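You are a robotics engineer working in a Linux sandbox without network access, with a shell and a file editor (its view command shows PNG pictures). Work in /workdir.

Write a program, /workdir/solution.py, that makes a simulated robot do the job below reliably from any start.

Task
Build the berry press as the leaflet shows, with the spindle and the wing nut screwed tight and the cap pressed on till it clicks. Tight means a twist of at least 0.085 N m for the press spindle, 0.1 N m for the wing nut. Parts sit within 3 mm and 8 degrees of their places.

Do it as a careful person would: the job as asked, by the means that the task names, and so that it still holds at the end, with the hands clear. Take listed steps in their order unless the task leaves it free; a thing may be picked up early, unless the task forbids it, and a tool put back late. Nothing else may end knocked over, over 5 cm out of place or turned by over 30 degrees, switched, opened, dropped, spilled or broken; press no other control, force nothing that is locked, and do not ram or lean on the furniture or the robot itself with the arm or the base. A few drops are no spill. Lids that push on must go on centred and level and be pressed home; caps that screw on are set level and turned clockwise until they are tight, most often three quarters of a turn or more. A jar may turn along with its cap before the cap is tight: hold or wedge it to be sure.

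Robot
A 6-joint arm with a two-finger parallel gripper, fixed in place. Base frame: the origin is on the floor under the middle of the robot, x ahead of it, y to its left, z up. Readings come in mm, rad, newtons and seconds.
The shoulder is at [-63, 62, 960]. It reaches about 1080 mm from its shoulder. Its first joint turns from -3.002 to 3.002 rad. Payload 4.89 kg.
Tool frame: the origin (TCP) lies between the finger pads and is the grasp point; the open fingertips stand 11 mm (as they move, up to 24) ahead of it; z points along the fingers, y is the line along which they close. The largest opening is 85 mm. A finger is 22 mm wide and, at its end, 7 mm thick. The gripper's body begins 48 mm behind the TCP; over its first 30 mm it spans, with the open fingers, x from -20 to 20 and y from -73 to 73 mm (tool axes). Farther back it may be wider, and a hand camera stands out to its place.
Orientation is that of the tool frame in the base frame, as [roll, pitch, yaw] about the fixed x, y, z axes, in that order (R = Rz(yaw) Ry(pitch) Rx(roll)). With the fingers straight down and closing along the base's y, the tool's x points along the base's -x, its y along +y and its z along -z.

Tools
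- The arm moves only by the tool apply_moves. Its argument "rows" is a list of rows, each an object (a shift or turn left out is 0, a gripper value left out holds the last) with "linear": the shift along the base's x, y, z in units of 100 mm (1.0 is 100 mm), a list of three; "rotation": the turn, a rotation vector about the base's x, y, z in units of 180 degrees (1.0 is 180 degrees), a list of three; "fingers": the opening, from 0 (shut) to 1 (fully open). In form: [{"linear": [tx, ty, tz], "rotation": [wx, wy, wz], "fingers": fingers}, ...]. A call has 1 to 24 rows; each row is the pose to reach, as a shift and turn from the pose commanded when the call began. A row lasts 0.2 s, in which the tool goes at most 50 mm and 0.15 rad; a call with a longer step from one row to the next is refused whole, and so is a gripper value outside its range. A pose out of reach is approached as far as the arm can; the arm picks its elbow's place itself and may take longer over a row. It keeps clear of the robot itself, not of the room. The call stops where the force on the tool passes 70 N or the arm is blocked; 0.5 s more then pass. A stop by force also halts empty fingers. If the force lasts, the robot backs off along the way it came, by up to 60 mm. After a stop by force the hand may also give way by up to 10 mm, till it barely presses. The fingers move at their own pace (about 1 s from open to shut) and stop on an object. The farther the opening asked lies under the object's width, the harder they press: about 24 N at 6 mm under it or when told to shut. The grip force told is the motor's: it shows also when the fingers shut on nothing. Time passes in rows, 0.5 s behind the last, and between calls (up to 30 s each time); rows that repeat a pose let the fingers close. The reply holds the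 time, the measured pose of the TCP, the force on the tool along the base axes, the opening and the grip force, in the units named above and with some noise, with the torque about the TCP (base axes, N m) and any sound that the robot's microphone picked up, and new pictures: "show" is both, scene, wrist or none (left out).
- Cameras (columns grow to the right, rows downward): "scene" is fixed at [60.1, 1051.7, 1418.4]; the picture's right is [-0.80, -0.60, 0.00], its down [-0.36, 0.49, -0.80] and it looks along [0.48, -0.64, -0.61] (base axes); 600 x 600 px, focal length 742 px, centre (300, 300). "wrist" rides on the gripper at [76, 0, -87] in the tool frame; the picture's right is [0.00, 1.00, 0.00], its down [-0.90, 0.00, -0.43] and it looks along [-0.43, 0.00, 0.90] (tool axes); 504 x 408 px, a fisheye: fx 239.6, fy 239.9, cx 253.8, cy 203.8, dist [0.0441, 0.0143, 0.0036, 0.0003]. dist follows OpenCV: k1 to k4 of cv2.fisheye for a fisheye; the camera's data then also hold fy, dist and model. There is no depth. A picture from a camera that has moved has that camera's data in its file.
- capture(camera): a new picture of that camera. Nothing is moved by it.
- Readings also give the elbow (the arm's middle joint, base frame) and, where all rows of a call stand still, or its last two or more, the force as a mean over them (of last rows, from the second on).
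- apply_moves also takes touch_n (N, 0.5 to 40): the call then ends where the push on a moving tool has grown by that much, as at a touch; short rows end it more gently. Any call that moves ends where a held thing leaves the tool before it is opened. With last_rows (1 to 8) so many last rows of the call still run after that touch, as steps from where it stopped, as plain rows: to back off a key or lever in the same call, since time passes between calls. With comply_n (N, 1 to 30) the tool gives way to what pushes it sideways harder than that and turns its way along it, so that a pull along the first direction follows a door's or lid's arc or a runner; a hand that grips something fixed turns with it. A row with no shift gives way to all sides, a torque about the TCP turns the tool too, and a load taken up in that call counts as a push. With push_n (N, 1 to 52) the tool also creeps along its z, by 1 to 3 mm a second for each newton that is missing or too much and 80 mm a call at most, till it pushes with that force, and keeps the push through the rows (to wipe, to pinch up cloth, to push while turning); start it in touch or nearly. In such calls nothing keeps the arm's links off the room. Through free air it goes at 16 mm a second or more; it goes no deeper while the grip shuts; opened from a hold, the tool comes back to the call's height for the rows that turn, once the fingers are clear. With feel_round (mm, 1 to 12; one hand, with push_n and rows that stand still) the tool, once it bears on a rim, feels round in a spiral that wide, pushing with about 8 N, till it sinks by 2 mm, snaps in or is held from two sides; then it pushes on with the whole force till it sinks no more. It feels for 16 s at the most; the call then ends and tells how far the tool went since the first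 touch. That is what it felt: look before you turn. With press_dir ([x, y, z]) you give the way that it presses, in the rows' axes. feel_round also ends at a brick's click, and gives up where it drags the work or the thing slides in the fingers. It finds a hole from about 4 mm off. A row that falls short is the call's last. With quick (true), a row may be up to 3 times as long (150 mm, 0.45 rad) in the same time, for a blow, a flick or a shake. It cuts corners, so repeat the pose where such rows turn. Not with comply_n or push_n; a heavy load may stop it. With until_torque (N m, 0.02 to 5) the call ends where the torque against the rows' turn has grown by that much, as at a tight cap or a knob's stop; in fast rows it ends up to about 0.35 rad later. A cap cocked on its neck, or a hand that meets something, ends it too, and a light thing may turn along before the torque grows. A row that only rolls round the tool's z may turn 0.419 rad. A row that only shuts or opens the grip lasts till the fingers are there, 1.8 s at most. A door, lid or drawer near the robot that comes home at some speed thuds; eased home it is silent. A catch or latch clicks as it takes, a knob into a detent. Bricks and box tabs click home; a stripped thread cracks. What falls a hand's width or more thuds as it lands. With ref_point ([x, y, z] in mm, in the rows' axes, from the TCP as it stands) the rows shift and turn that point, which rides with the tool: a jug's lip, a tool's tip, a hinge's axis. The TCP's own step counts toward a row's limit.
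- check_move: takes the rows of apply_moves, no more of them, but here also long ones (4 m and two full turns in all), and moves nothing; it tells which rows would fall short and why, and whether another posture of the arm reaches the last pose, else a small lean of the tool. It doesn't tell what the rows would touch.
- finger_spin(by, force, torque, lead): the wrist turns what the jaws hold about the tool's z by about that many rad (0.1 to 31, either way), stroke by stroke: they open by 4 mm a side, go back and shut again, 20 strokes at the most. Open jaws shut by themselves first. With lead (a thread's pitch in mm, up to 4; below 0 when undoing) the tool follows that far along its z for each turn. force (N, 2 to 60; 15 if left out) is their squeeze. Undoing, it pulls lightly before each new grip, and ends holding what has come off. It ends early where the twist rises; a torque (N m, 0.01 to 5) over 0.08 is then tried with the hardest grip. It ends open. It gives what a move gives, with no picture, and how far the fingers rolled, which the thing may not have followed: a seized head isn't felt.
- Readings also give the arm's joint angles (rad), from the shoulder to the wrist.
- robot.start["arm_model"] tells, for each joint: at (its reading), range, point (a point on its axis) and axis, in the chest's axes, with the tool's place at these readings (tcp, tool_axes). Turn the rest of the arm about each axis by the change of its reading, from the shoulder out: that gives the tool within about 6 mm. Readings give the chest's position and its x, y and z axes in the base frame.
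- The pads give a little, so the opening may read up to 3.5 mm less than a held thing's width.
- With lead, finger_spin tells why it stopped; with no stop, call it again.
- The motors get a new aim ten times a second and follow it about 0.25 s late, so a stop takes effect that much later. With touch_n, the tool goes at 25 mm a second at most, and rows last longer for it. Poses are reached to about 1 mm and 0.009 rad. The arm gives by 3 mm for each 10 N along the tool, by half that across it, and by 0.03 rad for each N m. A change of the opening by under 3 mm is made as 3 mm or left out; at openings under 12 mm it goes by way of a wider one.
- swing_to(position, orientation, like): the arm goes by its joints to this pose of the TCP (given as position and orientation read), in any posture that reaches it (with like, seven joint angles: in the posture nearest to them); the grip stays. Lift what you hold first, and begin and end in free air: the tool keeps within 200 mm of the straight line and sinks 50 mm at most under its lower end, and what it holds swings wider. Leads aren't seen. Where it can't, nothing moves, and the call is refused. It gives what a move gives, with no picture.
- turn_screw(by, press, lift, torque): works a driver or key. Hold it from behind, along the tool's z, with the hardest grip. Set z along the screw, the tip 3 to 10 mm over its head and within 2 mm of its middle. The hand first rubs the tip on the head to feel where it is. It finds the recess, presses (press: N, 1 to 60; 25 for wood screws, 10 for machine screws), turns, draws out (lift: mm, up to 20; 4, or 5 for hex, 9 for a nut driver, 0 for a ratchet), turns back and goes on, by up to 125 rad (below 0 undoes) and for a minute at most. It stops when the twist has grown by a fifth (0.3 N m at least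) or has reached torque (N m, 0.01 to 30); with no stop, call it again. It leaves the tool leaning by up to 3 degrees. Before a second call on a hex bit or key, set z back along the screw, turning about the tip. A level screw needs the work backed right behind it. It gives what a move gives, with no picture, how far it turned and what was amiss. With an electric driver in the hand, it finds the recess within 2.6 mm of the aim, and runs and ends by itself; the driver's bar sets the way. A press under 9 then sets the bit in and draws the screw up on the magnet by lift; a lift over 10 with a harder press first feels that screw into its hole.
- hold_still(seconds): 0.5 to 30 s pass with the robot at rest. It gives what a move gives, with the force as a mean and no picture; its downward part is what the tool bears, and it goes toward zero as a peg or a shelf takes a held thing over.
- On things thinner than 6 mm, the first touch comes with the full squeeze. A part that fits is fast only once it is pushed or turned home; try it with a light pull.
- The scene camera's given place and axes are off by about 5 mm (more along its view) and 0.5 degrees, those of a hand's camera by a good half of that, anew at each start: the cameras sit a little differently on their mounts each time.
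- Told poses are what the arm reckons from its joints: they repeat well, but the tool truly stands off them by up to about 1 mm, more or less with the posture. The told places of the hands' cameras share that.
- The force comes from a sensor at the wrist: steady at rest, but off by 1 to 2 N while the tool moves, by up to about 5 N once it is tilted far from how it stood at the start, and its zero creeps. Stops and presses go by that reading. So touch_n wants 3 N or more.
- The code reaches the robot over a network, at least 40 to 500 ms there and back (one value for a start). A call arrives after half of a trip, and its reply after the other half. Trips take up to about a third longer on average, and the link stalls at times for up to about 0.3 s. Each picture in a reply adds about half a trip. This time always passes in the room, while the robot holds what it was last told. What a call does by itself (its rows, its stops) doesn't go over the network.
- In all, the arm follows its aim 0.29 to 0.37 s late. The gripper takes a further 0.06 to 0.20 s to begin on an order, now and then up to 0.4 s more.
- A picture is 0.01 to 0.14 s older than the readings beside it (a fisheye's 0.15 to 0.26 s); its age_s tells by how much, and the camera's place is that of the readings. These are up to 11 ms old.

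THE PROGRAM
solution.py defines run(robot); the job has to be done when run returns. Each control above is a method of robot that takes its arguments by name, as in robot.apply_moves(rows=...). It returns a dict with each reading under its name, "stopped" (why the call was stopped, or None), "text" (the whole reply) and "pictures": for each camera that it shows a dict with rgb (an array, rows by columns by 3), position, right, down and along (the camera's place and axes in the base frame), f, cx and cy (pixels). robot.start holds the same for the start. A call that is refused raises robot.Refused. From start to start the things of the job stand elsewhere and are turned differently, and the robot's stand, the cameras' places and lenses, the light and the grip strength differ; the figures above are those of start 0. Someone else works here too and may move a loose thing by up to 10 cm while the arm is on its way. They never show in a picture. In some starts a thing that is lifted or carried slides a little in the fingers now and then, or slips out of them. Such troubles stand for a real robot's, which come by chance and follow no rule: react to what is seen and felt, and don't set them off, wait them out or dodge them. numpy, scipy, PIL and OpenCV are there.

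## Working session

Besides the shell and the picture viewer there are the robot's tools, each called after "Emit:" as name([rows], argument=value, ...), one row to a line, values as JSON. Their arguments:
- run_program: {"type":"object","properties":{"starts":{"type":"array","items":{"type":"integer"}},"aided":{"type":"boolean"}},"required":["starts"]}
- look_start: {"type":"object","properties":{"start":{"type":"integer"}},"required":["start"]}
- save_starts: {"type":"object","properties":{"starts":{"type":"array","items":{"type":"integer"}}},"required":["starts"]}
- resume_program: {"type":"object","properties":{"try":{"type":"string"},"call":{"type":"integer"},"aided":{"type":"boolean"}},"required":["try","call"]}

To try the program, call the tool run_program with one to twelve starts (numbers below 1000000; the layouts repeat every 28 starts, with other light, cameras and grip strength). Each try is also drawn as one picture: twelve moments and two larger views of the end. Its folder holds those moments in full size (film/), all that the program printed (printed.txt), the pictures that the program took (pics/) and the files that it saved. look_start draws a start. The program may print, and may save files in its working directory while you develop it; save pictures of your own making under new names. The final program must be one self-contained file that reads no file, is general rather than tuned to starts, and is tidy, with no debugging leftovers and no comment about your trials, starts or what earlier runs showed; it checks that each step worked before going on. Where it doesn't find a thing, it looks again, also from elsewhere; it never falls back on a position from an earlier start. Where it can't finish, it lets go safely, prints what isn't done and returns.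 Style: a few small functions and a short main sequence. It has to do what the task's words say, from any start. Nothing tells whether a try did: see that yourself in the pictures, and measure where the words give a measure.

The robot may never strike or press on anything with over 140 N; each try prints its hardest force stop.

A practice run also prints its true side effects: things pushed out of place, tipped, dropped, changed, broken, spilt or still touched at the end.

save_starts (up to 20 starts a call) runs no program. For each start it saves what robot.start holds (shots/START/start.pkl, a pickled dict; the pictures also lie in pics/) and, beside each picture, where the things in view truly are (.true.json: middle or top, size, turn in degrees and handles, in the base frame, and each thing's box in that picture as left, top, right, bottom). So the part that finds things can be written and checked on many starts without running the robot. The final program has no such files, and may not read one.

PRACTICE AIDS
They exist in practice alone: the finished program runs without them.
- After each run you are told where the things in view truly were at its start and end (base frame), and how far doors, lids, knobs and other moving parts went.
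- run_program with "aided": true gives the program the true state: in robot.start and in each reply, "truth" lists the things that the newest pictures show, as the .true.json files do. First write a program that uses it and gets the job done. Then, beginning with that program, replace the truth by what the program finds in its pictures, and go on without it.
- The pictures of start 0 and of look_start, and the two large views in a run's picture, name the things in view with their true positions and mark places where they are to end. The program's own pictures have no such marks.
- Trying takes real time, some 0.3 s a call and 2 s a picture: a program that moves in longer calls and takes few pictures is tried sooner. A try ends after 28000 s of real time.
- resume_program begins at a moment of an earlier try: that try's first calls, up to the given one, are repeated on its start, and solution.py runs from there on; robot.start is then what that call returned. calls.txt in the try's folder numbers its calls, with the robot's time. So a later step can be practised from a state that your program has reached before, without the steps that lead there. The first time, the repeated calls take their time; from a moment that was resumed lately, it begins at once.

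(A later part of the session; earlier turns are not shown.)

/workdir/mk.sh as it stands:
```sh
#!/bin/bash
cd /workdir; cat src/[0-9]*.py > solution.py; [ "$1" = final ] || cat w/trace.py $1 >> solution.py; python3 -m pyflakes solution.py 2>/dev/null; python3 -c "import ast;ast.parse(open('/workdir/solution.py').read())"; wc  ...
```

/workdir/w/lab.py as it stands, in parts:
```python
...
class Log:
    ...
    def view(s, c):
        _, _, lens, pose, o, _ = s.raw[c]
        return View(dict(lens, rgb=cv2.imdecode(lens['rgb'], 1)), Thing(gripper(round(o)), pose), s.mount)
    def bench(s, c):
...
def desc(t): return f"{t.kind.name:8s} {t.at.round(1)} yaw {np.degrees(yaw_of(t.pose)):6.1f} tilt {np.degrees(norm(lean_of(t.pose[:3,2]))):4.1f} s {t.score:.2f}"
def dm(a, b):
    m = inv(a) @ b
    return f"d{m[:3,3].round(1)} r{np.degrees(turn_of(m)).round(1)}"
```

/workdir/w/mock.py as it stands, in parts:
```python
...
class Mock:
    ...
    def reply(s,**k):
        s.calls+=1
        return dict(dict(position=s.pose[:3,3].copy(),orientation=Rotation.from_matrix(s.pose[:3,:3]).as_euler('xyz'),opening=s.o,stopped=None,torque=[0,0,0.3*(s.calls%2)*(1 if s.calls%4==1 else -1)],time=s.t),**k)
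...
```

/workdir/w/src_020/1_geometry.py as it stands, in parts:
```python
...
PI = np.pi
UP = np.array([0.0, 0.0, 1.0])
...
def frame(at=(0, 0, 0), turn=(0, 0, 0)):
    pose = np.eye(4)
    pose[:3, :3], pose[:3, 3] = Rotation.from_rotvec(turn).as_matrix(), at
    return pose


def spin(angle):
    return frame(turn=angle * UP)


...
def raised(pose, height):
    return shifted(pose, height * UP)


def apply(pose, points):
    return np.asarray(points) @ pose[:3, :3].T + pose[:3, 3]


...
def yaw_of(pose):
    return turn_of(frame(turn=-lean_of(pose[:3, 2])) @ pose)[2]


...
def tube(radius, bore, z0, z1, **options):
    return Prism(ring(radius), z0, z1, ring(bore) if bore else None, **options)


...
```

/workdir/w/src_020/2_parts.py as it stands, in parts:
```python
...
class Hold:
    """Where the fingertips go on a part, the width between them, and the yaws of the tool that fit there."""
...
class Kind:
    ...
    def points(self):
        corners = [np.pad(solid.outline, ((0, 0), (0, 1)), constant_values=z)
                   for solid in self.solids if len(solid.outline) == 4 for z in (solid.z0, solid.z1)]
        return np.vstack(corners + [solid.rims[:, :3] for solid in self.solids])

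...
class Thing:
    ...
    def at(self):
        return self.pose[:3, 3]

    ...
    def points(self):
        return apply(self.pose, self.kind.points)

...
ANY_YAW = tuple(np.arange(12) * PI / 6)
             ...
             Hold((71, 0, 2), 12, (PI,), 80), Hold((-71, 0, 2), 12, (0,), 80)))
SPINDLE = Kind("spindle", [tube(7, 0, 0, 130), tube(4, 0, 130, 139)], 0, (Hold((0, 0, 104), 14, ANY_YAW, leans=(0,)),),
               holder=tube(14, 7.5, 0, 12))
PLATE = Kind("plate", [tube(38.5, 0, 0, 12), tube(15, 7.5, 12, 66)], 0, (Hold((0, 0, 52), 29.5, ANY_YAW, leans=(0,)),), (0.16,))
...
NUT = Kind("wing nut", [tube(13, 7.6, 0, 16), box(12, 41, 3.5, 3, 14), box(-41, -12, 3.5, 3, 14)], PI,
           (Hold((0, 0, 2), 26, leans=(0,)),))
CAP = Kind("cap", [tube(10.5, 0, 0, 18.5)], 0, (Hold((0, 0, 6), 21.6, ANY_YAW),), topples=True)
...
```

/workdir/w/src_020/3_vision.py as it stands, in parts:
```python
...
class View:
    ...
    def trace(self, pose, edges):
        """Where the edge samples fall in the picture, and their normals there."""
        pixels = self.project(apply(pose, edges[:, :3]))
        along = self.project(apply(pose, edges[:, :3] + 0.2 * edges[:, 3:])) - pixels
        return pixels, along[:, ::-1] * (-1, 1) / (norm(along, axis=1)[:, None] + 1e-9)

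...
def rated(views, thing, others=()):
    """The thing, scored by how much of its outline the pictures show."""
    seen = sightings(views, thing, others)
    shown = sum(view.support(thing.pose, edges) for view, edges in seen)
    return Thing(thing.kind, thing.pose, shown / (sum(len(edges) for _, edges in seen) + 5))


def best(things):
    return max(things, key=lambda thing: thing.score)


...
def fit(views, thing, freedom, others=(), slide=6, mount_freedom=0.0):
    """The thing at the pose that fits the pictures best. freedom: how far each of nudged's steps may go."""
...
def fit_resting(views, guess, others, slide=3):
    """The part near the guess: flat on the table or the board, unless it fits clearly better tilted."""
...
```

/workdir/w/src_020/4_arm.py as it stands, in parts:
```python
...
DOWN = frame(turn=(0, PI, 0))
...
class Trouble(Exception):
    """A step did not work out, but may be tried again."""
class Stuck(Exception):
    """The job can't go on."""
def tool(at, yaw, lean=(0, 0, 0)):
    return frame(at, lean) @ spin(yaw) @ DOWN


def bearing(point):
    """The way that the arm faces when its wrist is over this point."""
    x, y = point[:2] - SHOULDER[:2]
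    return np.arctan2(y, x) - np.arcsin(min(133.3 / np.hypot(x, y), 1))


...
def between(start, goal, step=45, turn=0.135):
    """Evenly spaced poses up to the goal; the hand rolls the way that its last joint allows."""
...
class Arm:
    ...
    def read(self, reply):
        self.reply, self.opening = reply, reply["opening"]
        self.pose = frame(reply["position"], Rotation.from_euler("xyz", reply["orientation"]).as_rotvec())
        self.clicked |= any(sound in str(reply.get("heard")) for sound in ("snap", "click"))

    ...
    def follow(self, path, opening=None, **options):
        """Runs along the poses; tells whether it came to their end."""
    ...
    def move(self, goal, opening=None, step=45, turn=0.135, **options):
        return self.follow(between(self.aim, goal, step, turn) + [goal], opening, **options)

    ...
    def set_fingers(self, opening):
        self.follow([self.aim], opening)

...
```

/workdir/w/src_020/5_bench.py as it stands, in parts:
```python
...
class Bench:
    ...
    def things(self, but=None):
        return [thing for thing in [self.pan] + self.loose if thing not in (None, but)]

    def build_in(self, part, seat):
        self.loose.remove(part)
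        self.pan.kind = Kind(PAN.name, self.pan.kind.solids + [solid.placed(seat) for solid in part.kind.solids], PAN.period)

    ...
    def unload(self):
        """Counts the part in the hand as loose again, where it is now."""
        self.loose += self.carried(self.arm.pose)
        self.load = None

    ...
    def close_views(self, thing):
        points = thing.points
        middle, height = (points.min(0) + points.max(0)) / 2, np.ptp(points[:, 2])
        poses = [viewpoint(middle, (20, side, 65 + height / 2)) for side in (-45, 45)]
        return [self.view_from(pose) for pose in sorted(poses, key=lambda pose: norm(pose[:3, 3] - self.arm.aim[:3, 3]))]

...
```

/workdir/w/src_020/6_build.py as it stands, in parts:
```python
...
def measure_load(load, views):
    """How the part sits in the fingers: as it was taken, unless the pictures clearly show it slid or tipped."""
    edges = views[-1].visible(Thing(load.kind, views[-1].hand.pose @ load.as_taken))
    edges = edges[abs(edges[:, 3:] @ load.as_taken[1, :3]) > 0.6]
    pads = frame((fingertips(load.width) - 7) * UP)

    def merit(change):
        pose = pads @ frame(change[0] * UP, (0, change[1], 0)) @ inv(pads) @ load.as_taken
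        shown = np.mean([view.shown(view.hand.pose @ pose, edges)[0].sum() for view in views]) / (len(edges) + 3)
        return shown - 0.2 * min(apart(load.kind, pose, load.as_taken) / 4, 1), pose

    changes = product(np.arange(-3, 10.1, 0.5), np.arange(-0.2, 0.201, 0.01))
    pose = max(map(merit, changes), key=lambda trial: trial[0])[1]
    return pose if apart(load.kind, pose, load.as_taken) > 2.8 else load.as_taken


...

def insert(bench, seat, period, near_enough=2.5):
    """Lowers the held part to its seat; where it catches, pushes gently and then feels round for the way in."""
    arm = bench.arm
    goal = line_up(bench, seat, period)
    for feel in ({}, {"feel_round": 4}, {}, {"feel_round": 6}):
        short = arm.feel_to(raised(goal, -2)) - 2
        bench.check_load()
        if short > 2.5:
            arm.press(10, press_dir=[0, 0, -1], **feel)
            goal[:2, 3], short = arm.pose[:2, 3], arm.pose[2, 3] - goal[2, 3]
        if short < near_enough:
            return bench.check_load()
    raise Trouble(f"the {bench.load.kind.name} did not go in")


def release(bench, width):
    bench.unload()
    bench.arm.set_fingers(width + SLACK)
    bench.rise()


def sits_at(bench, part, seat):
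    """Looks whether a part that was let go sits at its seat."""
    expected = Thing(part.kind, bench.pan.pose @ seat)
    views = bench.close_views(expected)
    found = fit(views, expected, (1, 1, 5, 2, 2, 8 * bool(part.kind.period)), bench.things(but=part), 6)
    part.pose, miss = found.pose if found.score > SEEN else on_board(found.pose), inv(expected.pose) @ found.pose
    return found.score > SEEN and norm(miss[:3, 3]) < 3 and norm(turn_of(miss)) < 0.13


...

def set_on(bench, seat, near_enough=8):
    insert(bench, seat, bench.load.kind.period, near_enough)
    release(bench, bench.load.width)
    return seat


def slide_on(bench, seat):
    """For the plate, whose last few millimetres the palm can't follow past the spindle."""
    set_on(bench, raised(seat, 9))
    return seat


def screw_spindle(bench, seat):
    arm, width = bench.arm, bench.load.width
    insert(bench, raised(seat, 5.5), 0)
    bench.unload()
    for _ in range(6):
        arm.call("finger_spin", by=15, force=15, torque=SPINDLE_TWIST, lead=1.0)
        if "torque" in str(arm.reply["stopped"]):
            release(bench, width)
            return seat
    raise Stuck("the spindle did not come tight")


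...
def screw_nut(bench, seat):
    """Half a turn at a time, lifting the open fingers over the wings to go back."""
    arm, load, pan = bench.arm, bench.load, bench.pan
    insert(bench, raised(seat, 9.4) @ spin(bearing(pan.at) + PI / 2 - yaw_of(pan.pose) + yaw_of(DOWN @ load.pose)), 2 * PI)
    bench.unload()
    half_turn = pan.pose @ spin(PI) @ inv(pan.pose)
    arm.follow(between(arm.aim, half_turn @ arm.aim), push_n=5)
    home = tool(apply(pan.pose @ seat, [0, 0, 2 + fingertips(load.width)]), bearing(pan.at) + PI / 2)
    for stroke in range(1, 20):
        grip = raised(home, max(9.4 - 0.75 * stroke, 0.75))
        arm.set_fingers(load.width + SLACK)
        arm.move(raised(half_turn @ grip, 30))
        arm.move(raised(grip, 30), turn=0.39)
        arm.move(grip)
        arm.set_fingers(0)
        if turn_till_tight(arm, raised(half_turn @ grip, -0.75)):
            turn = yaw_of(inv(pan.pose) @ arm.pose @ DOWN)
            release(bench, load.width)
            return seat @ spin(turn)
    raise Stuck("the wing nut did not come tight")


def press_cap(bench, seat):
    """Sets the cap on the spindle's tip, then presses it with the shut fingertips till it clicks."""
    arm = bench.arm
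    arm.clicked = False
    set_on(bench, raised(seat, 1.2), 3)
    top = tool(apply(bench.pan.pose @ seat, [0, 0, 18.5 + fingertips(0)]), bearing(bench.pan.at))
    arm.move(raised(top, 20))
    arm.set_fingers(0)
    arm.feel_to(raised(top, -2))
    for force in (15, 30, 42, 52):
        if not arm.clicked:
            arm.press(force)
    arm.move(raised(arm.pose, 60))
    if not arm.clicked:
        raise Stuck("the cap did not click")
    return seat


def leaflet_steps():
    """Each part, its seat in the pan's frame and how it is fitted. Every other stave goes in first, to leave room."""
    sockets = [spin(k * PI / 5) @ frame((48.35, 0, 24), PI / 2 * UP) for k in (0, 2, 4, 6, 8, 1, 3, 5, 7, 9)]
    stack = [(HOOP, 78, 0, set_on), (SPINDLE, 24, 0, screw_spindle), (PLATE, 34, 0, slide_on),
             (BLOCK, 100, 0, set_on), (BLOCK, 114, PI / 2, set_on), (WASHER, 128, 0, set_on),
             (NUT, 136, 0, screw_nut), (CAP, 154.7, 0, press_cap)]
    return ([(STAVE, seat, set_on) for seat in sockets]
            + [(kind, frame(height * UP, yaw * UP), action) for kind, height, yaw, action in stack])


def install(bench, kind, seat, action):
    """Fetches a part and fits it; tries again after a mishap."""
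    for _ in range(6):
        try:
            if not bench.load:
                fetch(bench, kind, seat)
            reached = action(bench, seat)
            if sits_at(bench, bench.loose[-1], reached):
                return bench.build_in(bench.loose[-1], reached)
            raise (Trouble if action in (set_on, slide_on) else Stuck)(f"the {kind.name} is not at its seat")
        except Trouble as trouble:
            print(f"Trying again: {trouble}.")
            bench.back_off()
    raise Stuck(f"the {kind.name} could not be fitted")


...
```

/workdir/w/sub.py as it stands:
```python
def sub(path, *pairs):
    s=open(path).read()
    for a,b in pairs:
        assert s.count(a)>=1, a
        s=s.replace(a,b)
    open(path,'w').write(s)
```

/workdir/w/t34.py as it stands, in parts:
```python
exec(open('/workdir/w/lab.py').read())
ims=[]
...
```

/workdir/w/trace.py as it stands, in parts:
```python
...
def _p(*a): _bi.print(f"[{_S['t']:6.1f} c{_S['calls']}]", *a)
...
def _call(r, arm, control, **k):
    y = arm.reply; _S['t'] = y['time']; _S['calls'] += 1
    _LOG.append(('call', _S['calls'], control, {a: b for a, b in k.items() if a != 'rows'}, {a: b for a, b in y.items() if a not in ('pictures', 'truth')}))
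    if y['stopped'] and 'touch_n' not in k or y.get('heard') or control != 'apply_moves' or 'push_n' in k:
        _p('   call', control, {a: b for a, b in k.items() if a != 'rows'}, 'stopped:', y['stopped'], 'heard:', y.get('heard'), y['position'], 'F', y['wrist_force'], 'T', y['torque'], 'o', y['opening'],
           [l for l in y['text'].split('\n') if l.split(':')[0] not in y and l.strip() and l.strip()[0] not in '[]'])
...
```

View /workdir/w/a.png

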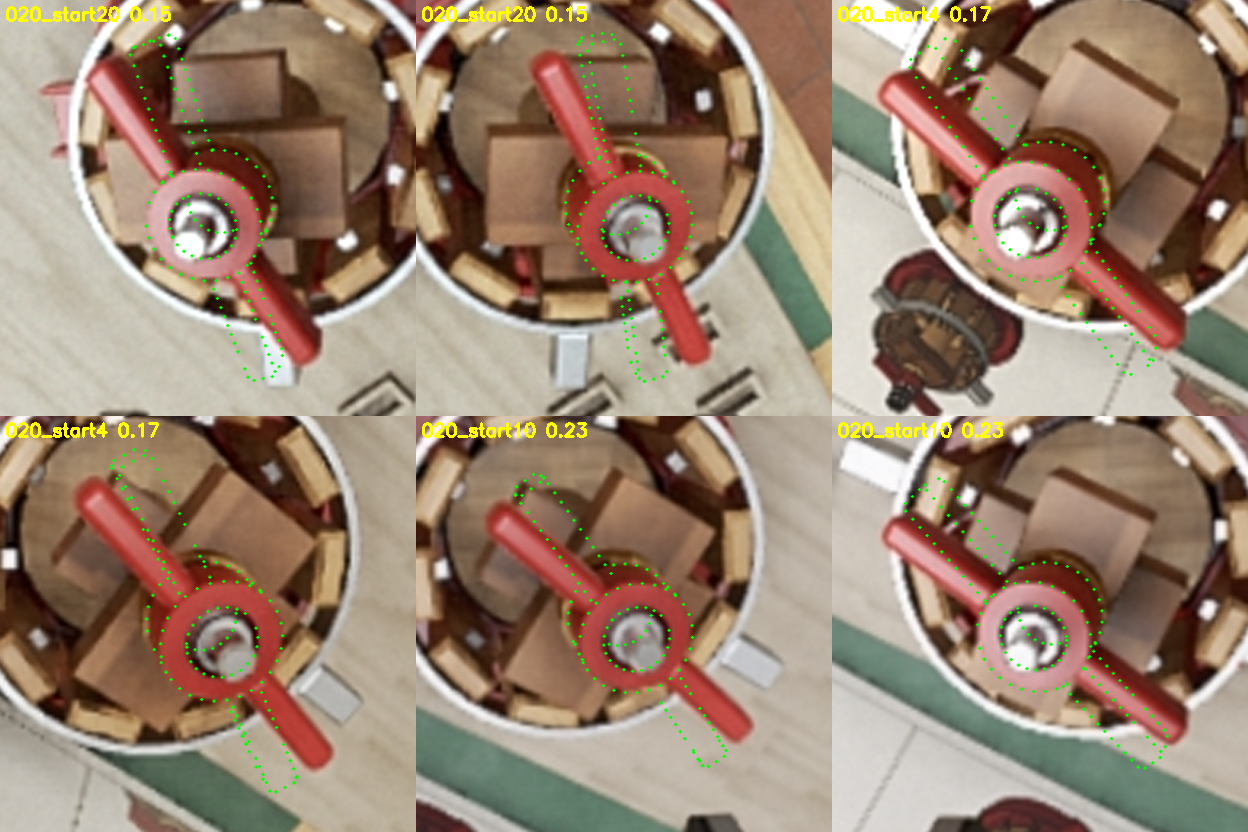

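```bash
cd /workdir && cat w/sub.py && cat > w/e1.py <<'E'
exec(open('/workdir/w/sub.py').read())
sub('src/2_parts.py',
('''SPINDLE = Kind("spindle", [tube(7, 0, 0, 130), tube(4, 0, 130, 139)], 0, (Hold((0, 0, 104), 14, ANY_YAW, leans=(0,)),),
               holder=tube(14, 7.5, 0, 12))''',
'''SPINDLE = Kind("spindle", [tube(4, 0, 0, 12), tube(7, 0, 12, 130), tube(4, 0, 130, 139)], 0,
               (Hold((0, 0, 104), 14, ANY_YAW, leans=(0,)),), holder=tube(14, 0, 0, 12))'''))
sub('src/6_build.py',
('''        pose = pads @ frame(change[0] * UP, (0, change[1], 0)) @ inv(pads) @ load.as_taken
''','''        pose = pads @ frame(turn=(0, change[1], 0)) @ inv(pads) @ load.as_taken @ frame(-change[0] * UP)
'''),
('def insert(bench, seat, period, near_enough=2.5):','def insert(bench, seat, period, near_enough):'),
('''    views = bench.close_views(expected)
    found = fit(views, expected, (1, 1, 5, 2, 2, 8 * bool(part.kind.period)), bench.things(but=part), 6)
''','''    views, others = bench.close_views(expected), bench.things(but=part)
    if part.kind is NUT:    # its wings may point any way
        expected = best(rated(views, Thing(NUT, expected.pose @ spin(turn)), others) for turn in np.arange(0, PI, 0.05))
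    found = fit(views, expected, (1, 1, 5, 2, 2, 8 * part.has_heading), others, 6)
'''),
('''def set_on(bench, seat, near_enough=8):
    insert(bench, seat, bench.load.kind.period, near_enough)
    release(bench, bench.load.width)
    return seat
''','''def set_on(bench, seat, near_enough=8):
    insert(bench, seat, bench.load.kind.period, near_enough)
    release(bench, bench.load.width)
'''),
('''    set_on(bench, raised(seat, 9))
    return seat
''','''    set_on(bench, raised(seat, 9))


def start_thread(bench, seat):
    """Sets the held part on its thread and gives it half a turn, till a light pull shows that it has caught."""
    arm, pan, load = bench.arm, bench.pan, bench.load
    for aside in (0, 0), (1.5, 0), (-1.5, 0), (0, 1.5), (0, -1.5):
        wound_up = bearing(pan.at) + PI / 2 - yaw_of(pan.pose) + yaw_of(DOWN @ load.pose)
        insert(bench, seat @ frame((*aside, 0), wound_up * UP), 2 * PI, 5)
        axis = arm.aim @ load.pose
        arm.follow(between(arm.aim, axis @ spin(PI) @ inv(load.pose)), push_n=5)
        if not arm.move(raised(arm.pose, 8), step=2, touch_n=4) and arm.opening > load.width - 5:
            return bench.unload()
    raise Trouble(f"the {load.kind.name} did not catch its thread")
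'''),
('''    insert(bench, raised(seat, 5.5), 0)
    bench.unload()
''','''    start_thread(bench, raised(seat, 6.5))
'''),
('''            release(bench, width)
            return seat
    raise Stuck("the spindle did not come tight")''','''            return release(bench, width)
        if arm.opening < width - 5:
            break
    raise Stuck("the spindle did not come tight")'''),
('''    insert(bench, raised(seat, 9.4) @ spin(bearing(pan.at) + PI / 2 - yaw_of(pan.pose) + yaw_of(DOWN @ load.pose)), 2 * PI)
    bench.unload()
    half_turn = pan.pose @ spin(PI) @ inv(pan.pose)
    arm.follow(between(arm.aim, half_turn @ arm.aim), push_n=5)
''','''    start_thread(bench, raised(seat, 9.4))
    half_turn = pan.pose @ spin(PI) @ inv(pan.pose)
'''),
('''            turn = yaw_of(inv(pan.pose) @ arm.pose @ DOWN)
            release(bench, load.width)
            return seat @ spin(turn)
''','''            return release(bench, load.width)
'''),
('set_on(bench, raised(seat, 1.2), 3)','set_on(bench, raised(seat, 2), 5)'),
('''        raise Stuck("the cap did not click")
    return seat
''','''        raise Stuck("the cap did not click")
'''),
('(SPINDLE, 24, 0, screw_spindle)','(SPINDLE, 23, 0, screw_spindle)'),
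('(CAP, 154.7, 0, press_cap)','(CAP, 153, 0, press_cap)'),
('''            reached = action(bench, seat)
            if sits_at(bench, bench.loose[-1], reached):
                return bench.build_in(bench.loose[-1], reached)
''','''            action(bench, seat)
            if sits_at(bench, bench.loose[-1], seat):
                return bench.build_in(bench.loose[-1], seat)
'''),
)
E
python3 w/e1.py && cat > w/t35.py <<'E'
exec(open('/workdir/w/lab.py').read())
import sys
for r in sys.argv[1:]:
    L=Log(r); prev=None; out=[]
    for c in L.ids:
        ld=L.raw[c][5]['load']
        if not ld: prev=None; continue
        b=L.bench(c); v=L.view(c)
        if prev is not None and np.allclose(prev[0],ld[3]): views=prev[1]+[v]
        else: views=[v]
        prev=(ld[3],views)
        if ld[0]=='cap' and norm(v.hand.at[:2]-b.pan.at[:2])>30: continue
        p=measure_load(b.load,views)
        t=Thing(b.load.kind,v.hand.pose@b.load.as_taken); mid=apply(t.pose,[0,0,t.kind.points[:,2].max()/2]); tr=None
        for x in b.truth or []:
            if t.kind.name in x['name'] and norm(mid-x['centre'])<20: tr=(x['centre']-mid)
        if not np.allclose(p,b.load.as_taken) or (tr is not None and norm(tr)>2): out.append(f"   c{c} {ld[0]} {dm(b.load.as_taken,p)} true {None if tr is None else tr.round(1)}")
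    print(r); print('\n'.join(out))
    # spindle close views and stay check
    cs=[c for c in L.ids if L.raw[c][5]['load'] and L.raw[c][5]['load'][0]=='spindle']
    if cs:
        i=L.ids.index(cs[0]); a,b_,s=L.ids[i-3:i]; B=L.bench(s); sp=[t for t in B.loose if t.kind is SPINDLE][0]; oth=B.things(but=sp)
        vs=[L.view(a),L.view(b_)]; f=fit_resting(vs,sp,oth,8); print('  spindle',desc(f),dm(sp.pose,f.pose),[round(rated([v],f,oth).score,2) for v in vs])
        g=fit([L.view(s)],f,(3,3,0,0,0,0),oth,6); print('  stay',dm(f.pose,g.pose),round(g.score,2))
E
(python3 w/t35.py 020_start22 020_start20 020_start10 > w/o1.txt 2>&1 &  python3 w/t35.py 020_start11 020_start4 020_start19 > w/o2.txt 2>&1; wait); cat w/o1.txt w/o2.txt
```

```text
def sub(path, *pairs):
    s=open(path).read()
    for a,b in pairs:
        assert s.count(a)>=1, a
        s=s.replace(a,b)
    open(path,'w').write(s)
020_start22

  spindle spindle  [509.5 380.5 750. ] yaw    0.0 tilt  0.0 s 0.38 d[-0.1 -0.1 -0. ] r[0. 0. 0.] [np.float64(0.38), np.float64(0.31)]
  stay d[1.3 0.6 0. ] r[0. 0. 0.] 0.37
020_start20
   c105 stave d[0. 0. 0.] r[ 0.  0. -0.] true [ 0.1  0.1 -2.7]
   c247 hoop d[0. 0. 3.] r[-0. -0. -0.] true [0.9 0.4 0.2]
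   c249 hoop d[0. 0. 3.] r[-0. -0. -0.] true [0.6 0.4 0.3]
   c334 block d[-0.   0.  -3.5] r[ 0.  0. -0.] true [-1.2  0.2 -2.6]
   c336 block d[-0.  0. -3.] r[ 0.  0. -0.] true [-1.   0.1 -2.1]
  spindle spindle  [510.3 380.7 750. ] yaw    0.0 tilt  0.0 s 0.41 d[-0.1 -0.1 -0. ] r[0. 0. 0.] [np.float64(0.42), np.float64(0.31)]
  stay d[ 0.1 -0.1  0. ] r[0. 0. 0.] 0.33
020_start10

  spindle spindle  [610.1 279.7 750.1] yaw    0.0 tilt  0.0 s 0.42 d[-0. -0. -0.] r[0. 0. 0.] [np.float64(0.36), np.float64(0.47)]
  stay d[ 1.  -0.3  0. ] r[0. 0. 0.] 0.38
020_start11
   c199 stave d[0. 0. 0.] r[ 0.  0. -0.] true [ 1.3 -1.6  0.2]
  spindle spindle  [610.1 380.8 750. ] yaw    0.0 tilt  0.0 s 0.36 d[-0.  -0.1 -0. ] r[0. 0. 0.] [np.float64(0.35), np.float64(0.32)]
  stay d[ 0.9 -0.   0. ] r[0. 0. 0.] 0.38
020_start4
   c146 stave d[-0.7  0.  -3. ] r[ 0.   0.6 -0. ] true [ 0.5  0.1 -3.3]
   c148 stave d[-1.3  0.  -3.5] r[ 0.   1.1 -0. ] true [-0.5  0.  -2.8]
  spindle spindle  [660.2 380.3 750.1] yaw    0.0 tilt  0.0 s 0.42 d[-0.1 -0.  -0. ] r[0. 0. 0.] [np.float64(0.36), np.float64(0.39)]
  stay d[ 0.5 -0.1  0. ] r[0. 0. 0.] 0.38
020_start19

  spindle spindle  [599.  438.2 750. ] yaw    0.0 tilt  0.0 s 0.35 d[-0.  -0.1 -0. ] r[0. 0. 0.] [np.float64(0.34), np.float64(0.28)]
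  stay d[-0.6  0.7  0. ] r[0. 0. 0.] 0.42
```

```bash
cd /workdir && python3 - <<'E'
exec(open('/workdir/w/sub.py').read())
sub('src/6_build.py',('np.arange(-3, 10.1, 0.5)','np.arange(0, 10.1, 0.5)'))
sub('w/trace.py',("if y['stopped'] and 'touch_n' not in k or","if 'rows' in k and len(k['rows']) == 5 and abs(k['rows'][-1]['linear'][2] - 0.08) < 0.03 and 'touch_n' in k or y['stopped'] and 'touch_n' not in k or"))
E
cat > w/tight.py <<'E'
_ss = screw_spindle
def screw_spindle(bench, seat):
    _ss(bench, seat)
    arm = bench.arm
    g = tool(apply(bench.pan.pose @ seat, [0, 0, 104 + 23.8]), bearing(bench.pan.at))
    arm.move(raised(g, 60)); arm.move(g); arm.set_fingers(0)
    out = [arm.reply['torque'][2]]
    for _ in range(8):
        arm.follow([arm.aim @ spin(0.03)] * 2); out.append(arm.reply['torque'][2])
    _p('TIGHT', out)
    release(bench, 14)
E
./mk.sh w/tight.py
sed -n 1,200p w/mock.py | head -50
```

```text
1241 solution.py
import glob, json, pickle, sys, time
exec(''.join(open(f).read() for f in sorted(glob.glob('/workdir/src/[0-9]*.py'))))
np.set_printoptions(precision=1, suppress=True, linewidth=170)
NAMES={'stave':STAVE,'hoop':HOOP,'spindle':SPINDLE,'plate':PLATE,'block':BLOCK,'washer':WASHER,'nut':NUT,'cap':CAP}
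def truth(s):
    T={}
    for f in glob.glob(f'/workdir/shots/{s}/pics/*.true.json'):
        d=json.load(open(f)); d=d['things'] if isinstance(d,dict) else d
        for t in d: T[t['name'],tuple(np.round(np.array(t['centre'])/5))]=t
    return list(T.values())
def stretch(pose):
    wrist = pose[:3, 3] - 242 * pose[:3, 2]; side = spin(bearing(wrist))[:3, 1]; out = np.cross(pose[:3, 2], side)
    return norm(wrist - 99.7 * out / norm(out) - 133.3 * side - SHOULDER), abs(np.arctan2(out @ pose[:3, 1], -out @ pose[:3, 0]))
class Mock:
    class Refused(Exception): pass
    def __init__(s,start):
        s.start=start; s.pose=frame(start['position'],Rotation.from_euler('xyz',start['orientation']).as_rotvec()); s.o=85; s.t=0; s.width=0; s.worst=(0,); s.roll=0; s.calls=0; s.n=0; s.gap=(99,)
    def reply(s,**k):
        s.calls+=1
        return dict(dict(position=s.pose[:3,3].copy(),orientation=Rotation.from_matrix(s.pose[:3,:3]).as_euler('xyz'),opening=s.o,stopped=None,torque=[0,0,0.3*(s.calls%2)*(1 if s.calls%4==1 else -1)],time=s.t),**k)
    def apply_moves(s,rows,**k):
        assert 1<=len(rows)<=24; p0=prev=s.pose
        for r in rows:
            p=frame(p0[:3,3]+100*np.array(r.get('linear',[0,0,0])),PI*np.array(r.get('rotation',[0,0,0])))@frame(-p0[:3,3])@p0
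            d=inv(prev)@p; w=turn_of(d); assert norm(d[:3,3])<50 and (norm(w)<0.15 or (norm(w[:2])<1e-3 and norm(w)<0.419)),(d[:3,3],w); prev=p
            st,ro=stretch(p); s.worst=max(s.worst,(round(st),s.what,tuple(p[:3,3].round()))); s.roll=max(s.roll,ro)
            if 'fingers' in r: assert 0<=r['fingers']<=1; s.o=r['fingers']*85 or s.width
            if s.check: s.gap=min(s.gap,(round(s.bench.gaps(p,s.o,30).min(),1),s.what))
        s.pose=prev; s.t+=0.2*len(rows)+0.8
        if 'until_torque' in k:
            s.n+=1
            if s.n==12: return s.reply(stopped='torque')
        return s.reply(heard='snap' if 'push_n' in k else None)
    def finger_spin(s,**k): s.t+=110; return s.reply(stopped='torque')
def go(s):
    robot=Mock(pickle.load(open(f'/workdir/shots/{s}/start.pkl','rb'))); robot.what='stock'; robot.check=False; grips=[]
    def stock(b):
        robot.bench=b
        for t in truth(s):
            yaw=np.radians(t['yaw']); c=t['centre']; z=t['foot_top_z'][0]
            if 'pan' in t['name']: b.pan=Thing(PAN,frame((*c[:2],750),yaw*UP)@frame((0,10,0)))
            for n,k in NAMES.items():
                if n in t['name'] and not (n=='spindle' and 'cap' in t['name']): b.loose.append(Thing(k,frame((*c[:2],max(z,740)),yaw*UP)))
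        st=np.array([t.at for t in b.loose if t.kind is STAVE]); b.board=Thing(BOARD,frame((st[:,0].max()+41,st[:,1].max()-331,740))); b.leaflet=Thing(LEAFLET,b.board.pose@frame((148,0,0)))
        for k,n in [i for g in KIT for i in g.items()]:
            while sum(t.kind is k for t in b.loose)<n: b.loose.append(Thing(k,frame({SPINDLE:(st[:,0].max()+125,st[:,1].max()-470,750)}.get(k,(400+90*len(b.loose)%270,-90,740)))))
        cap=[t for t in b.loose if t.kind is CAP][0]; cap.pose=b.board.pose@frame((-40,-420,0),s*UP)@frame(turn=(0,s%3*PI/2,0)); cap.pose=raised(cap.pose,740-cap.points[:,2].min())
    Bench.take_stock=stock; Arm.view=lambda a: setattr(robot,'t',robot.t+0.8)
    def measure(b,t): robot.what=t.kind.name; b.close_views(t); return True
    Bench.measure=measure; Bench.has_stayed=lambda *a: True
```

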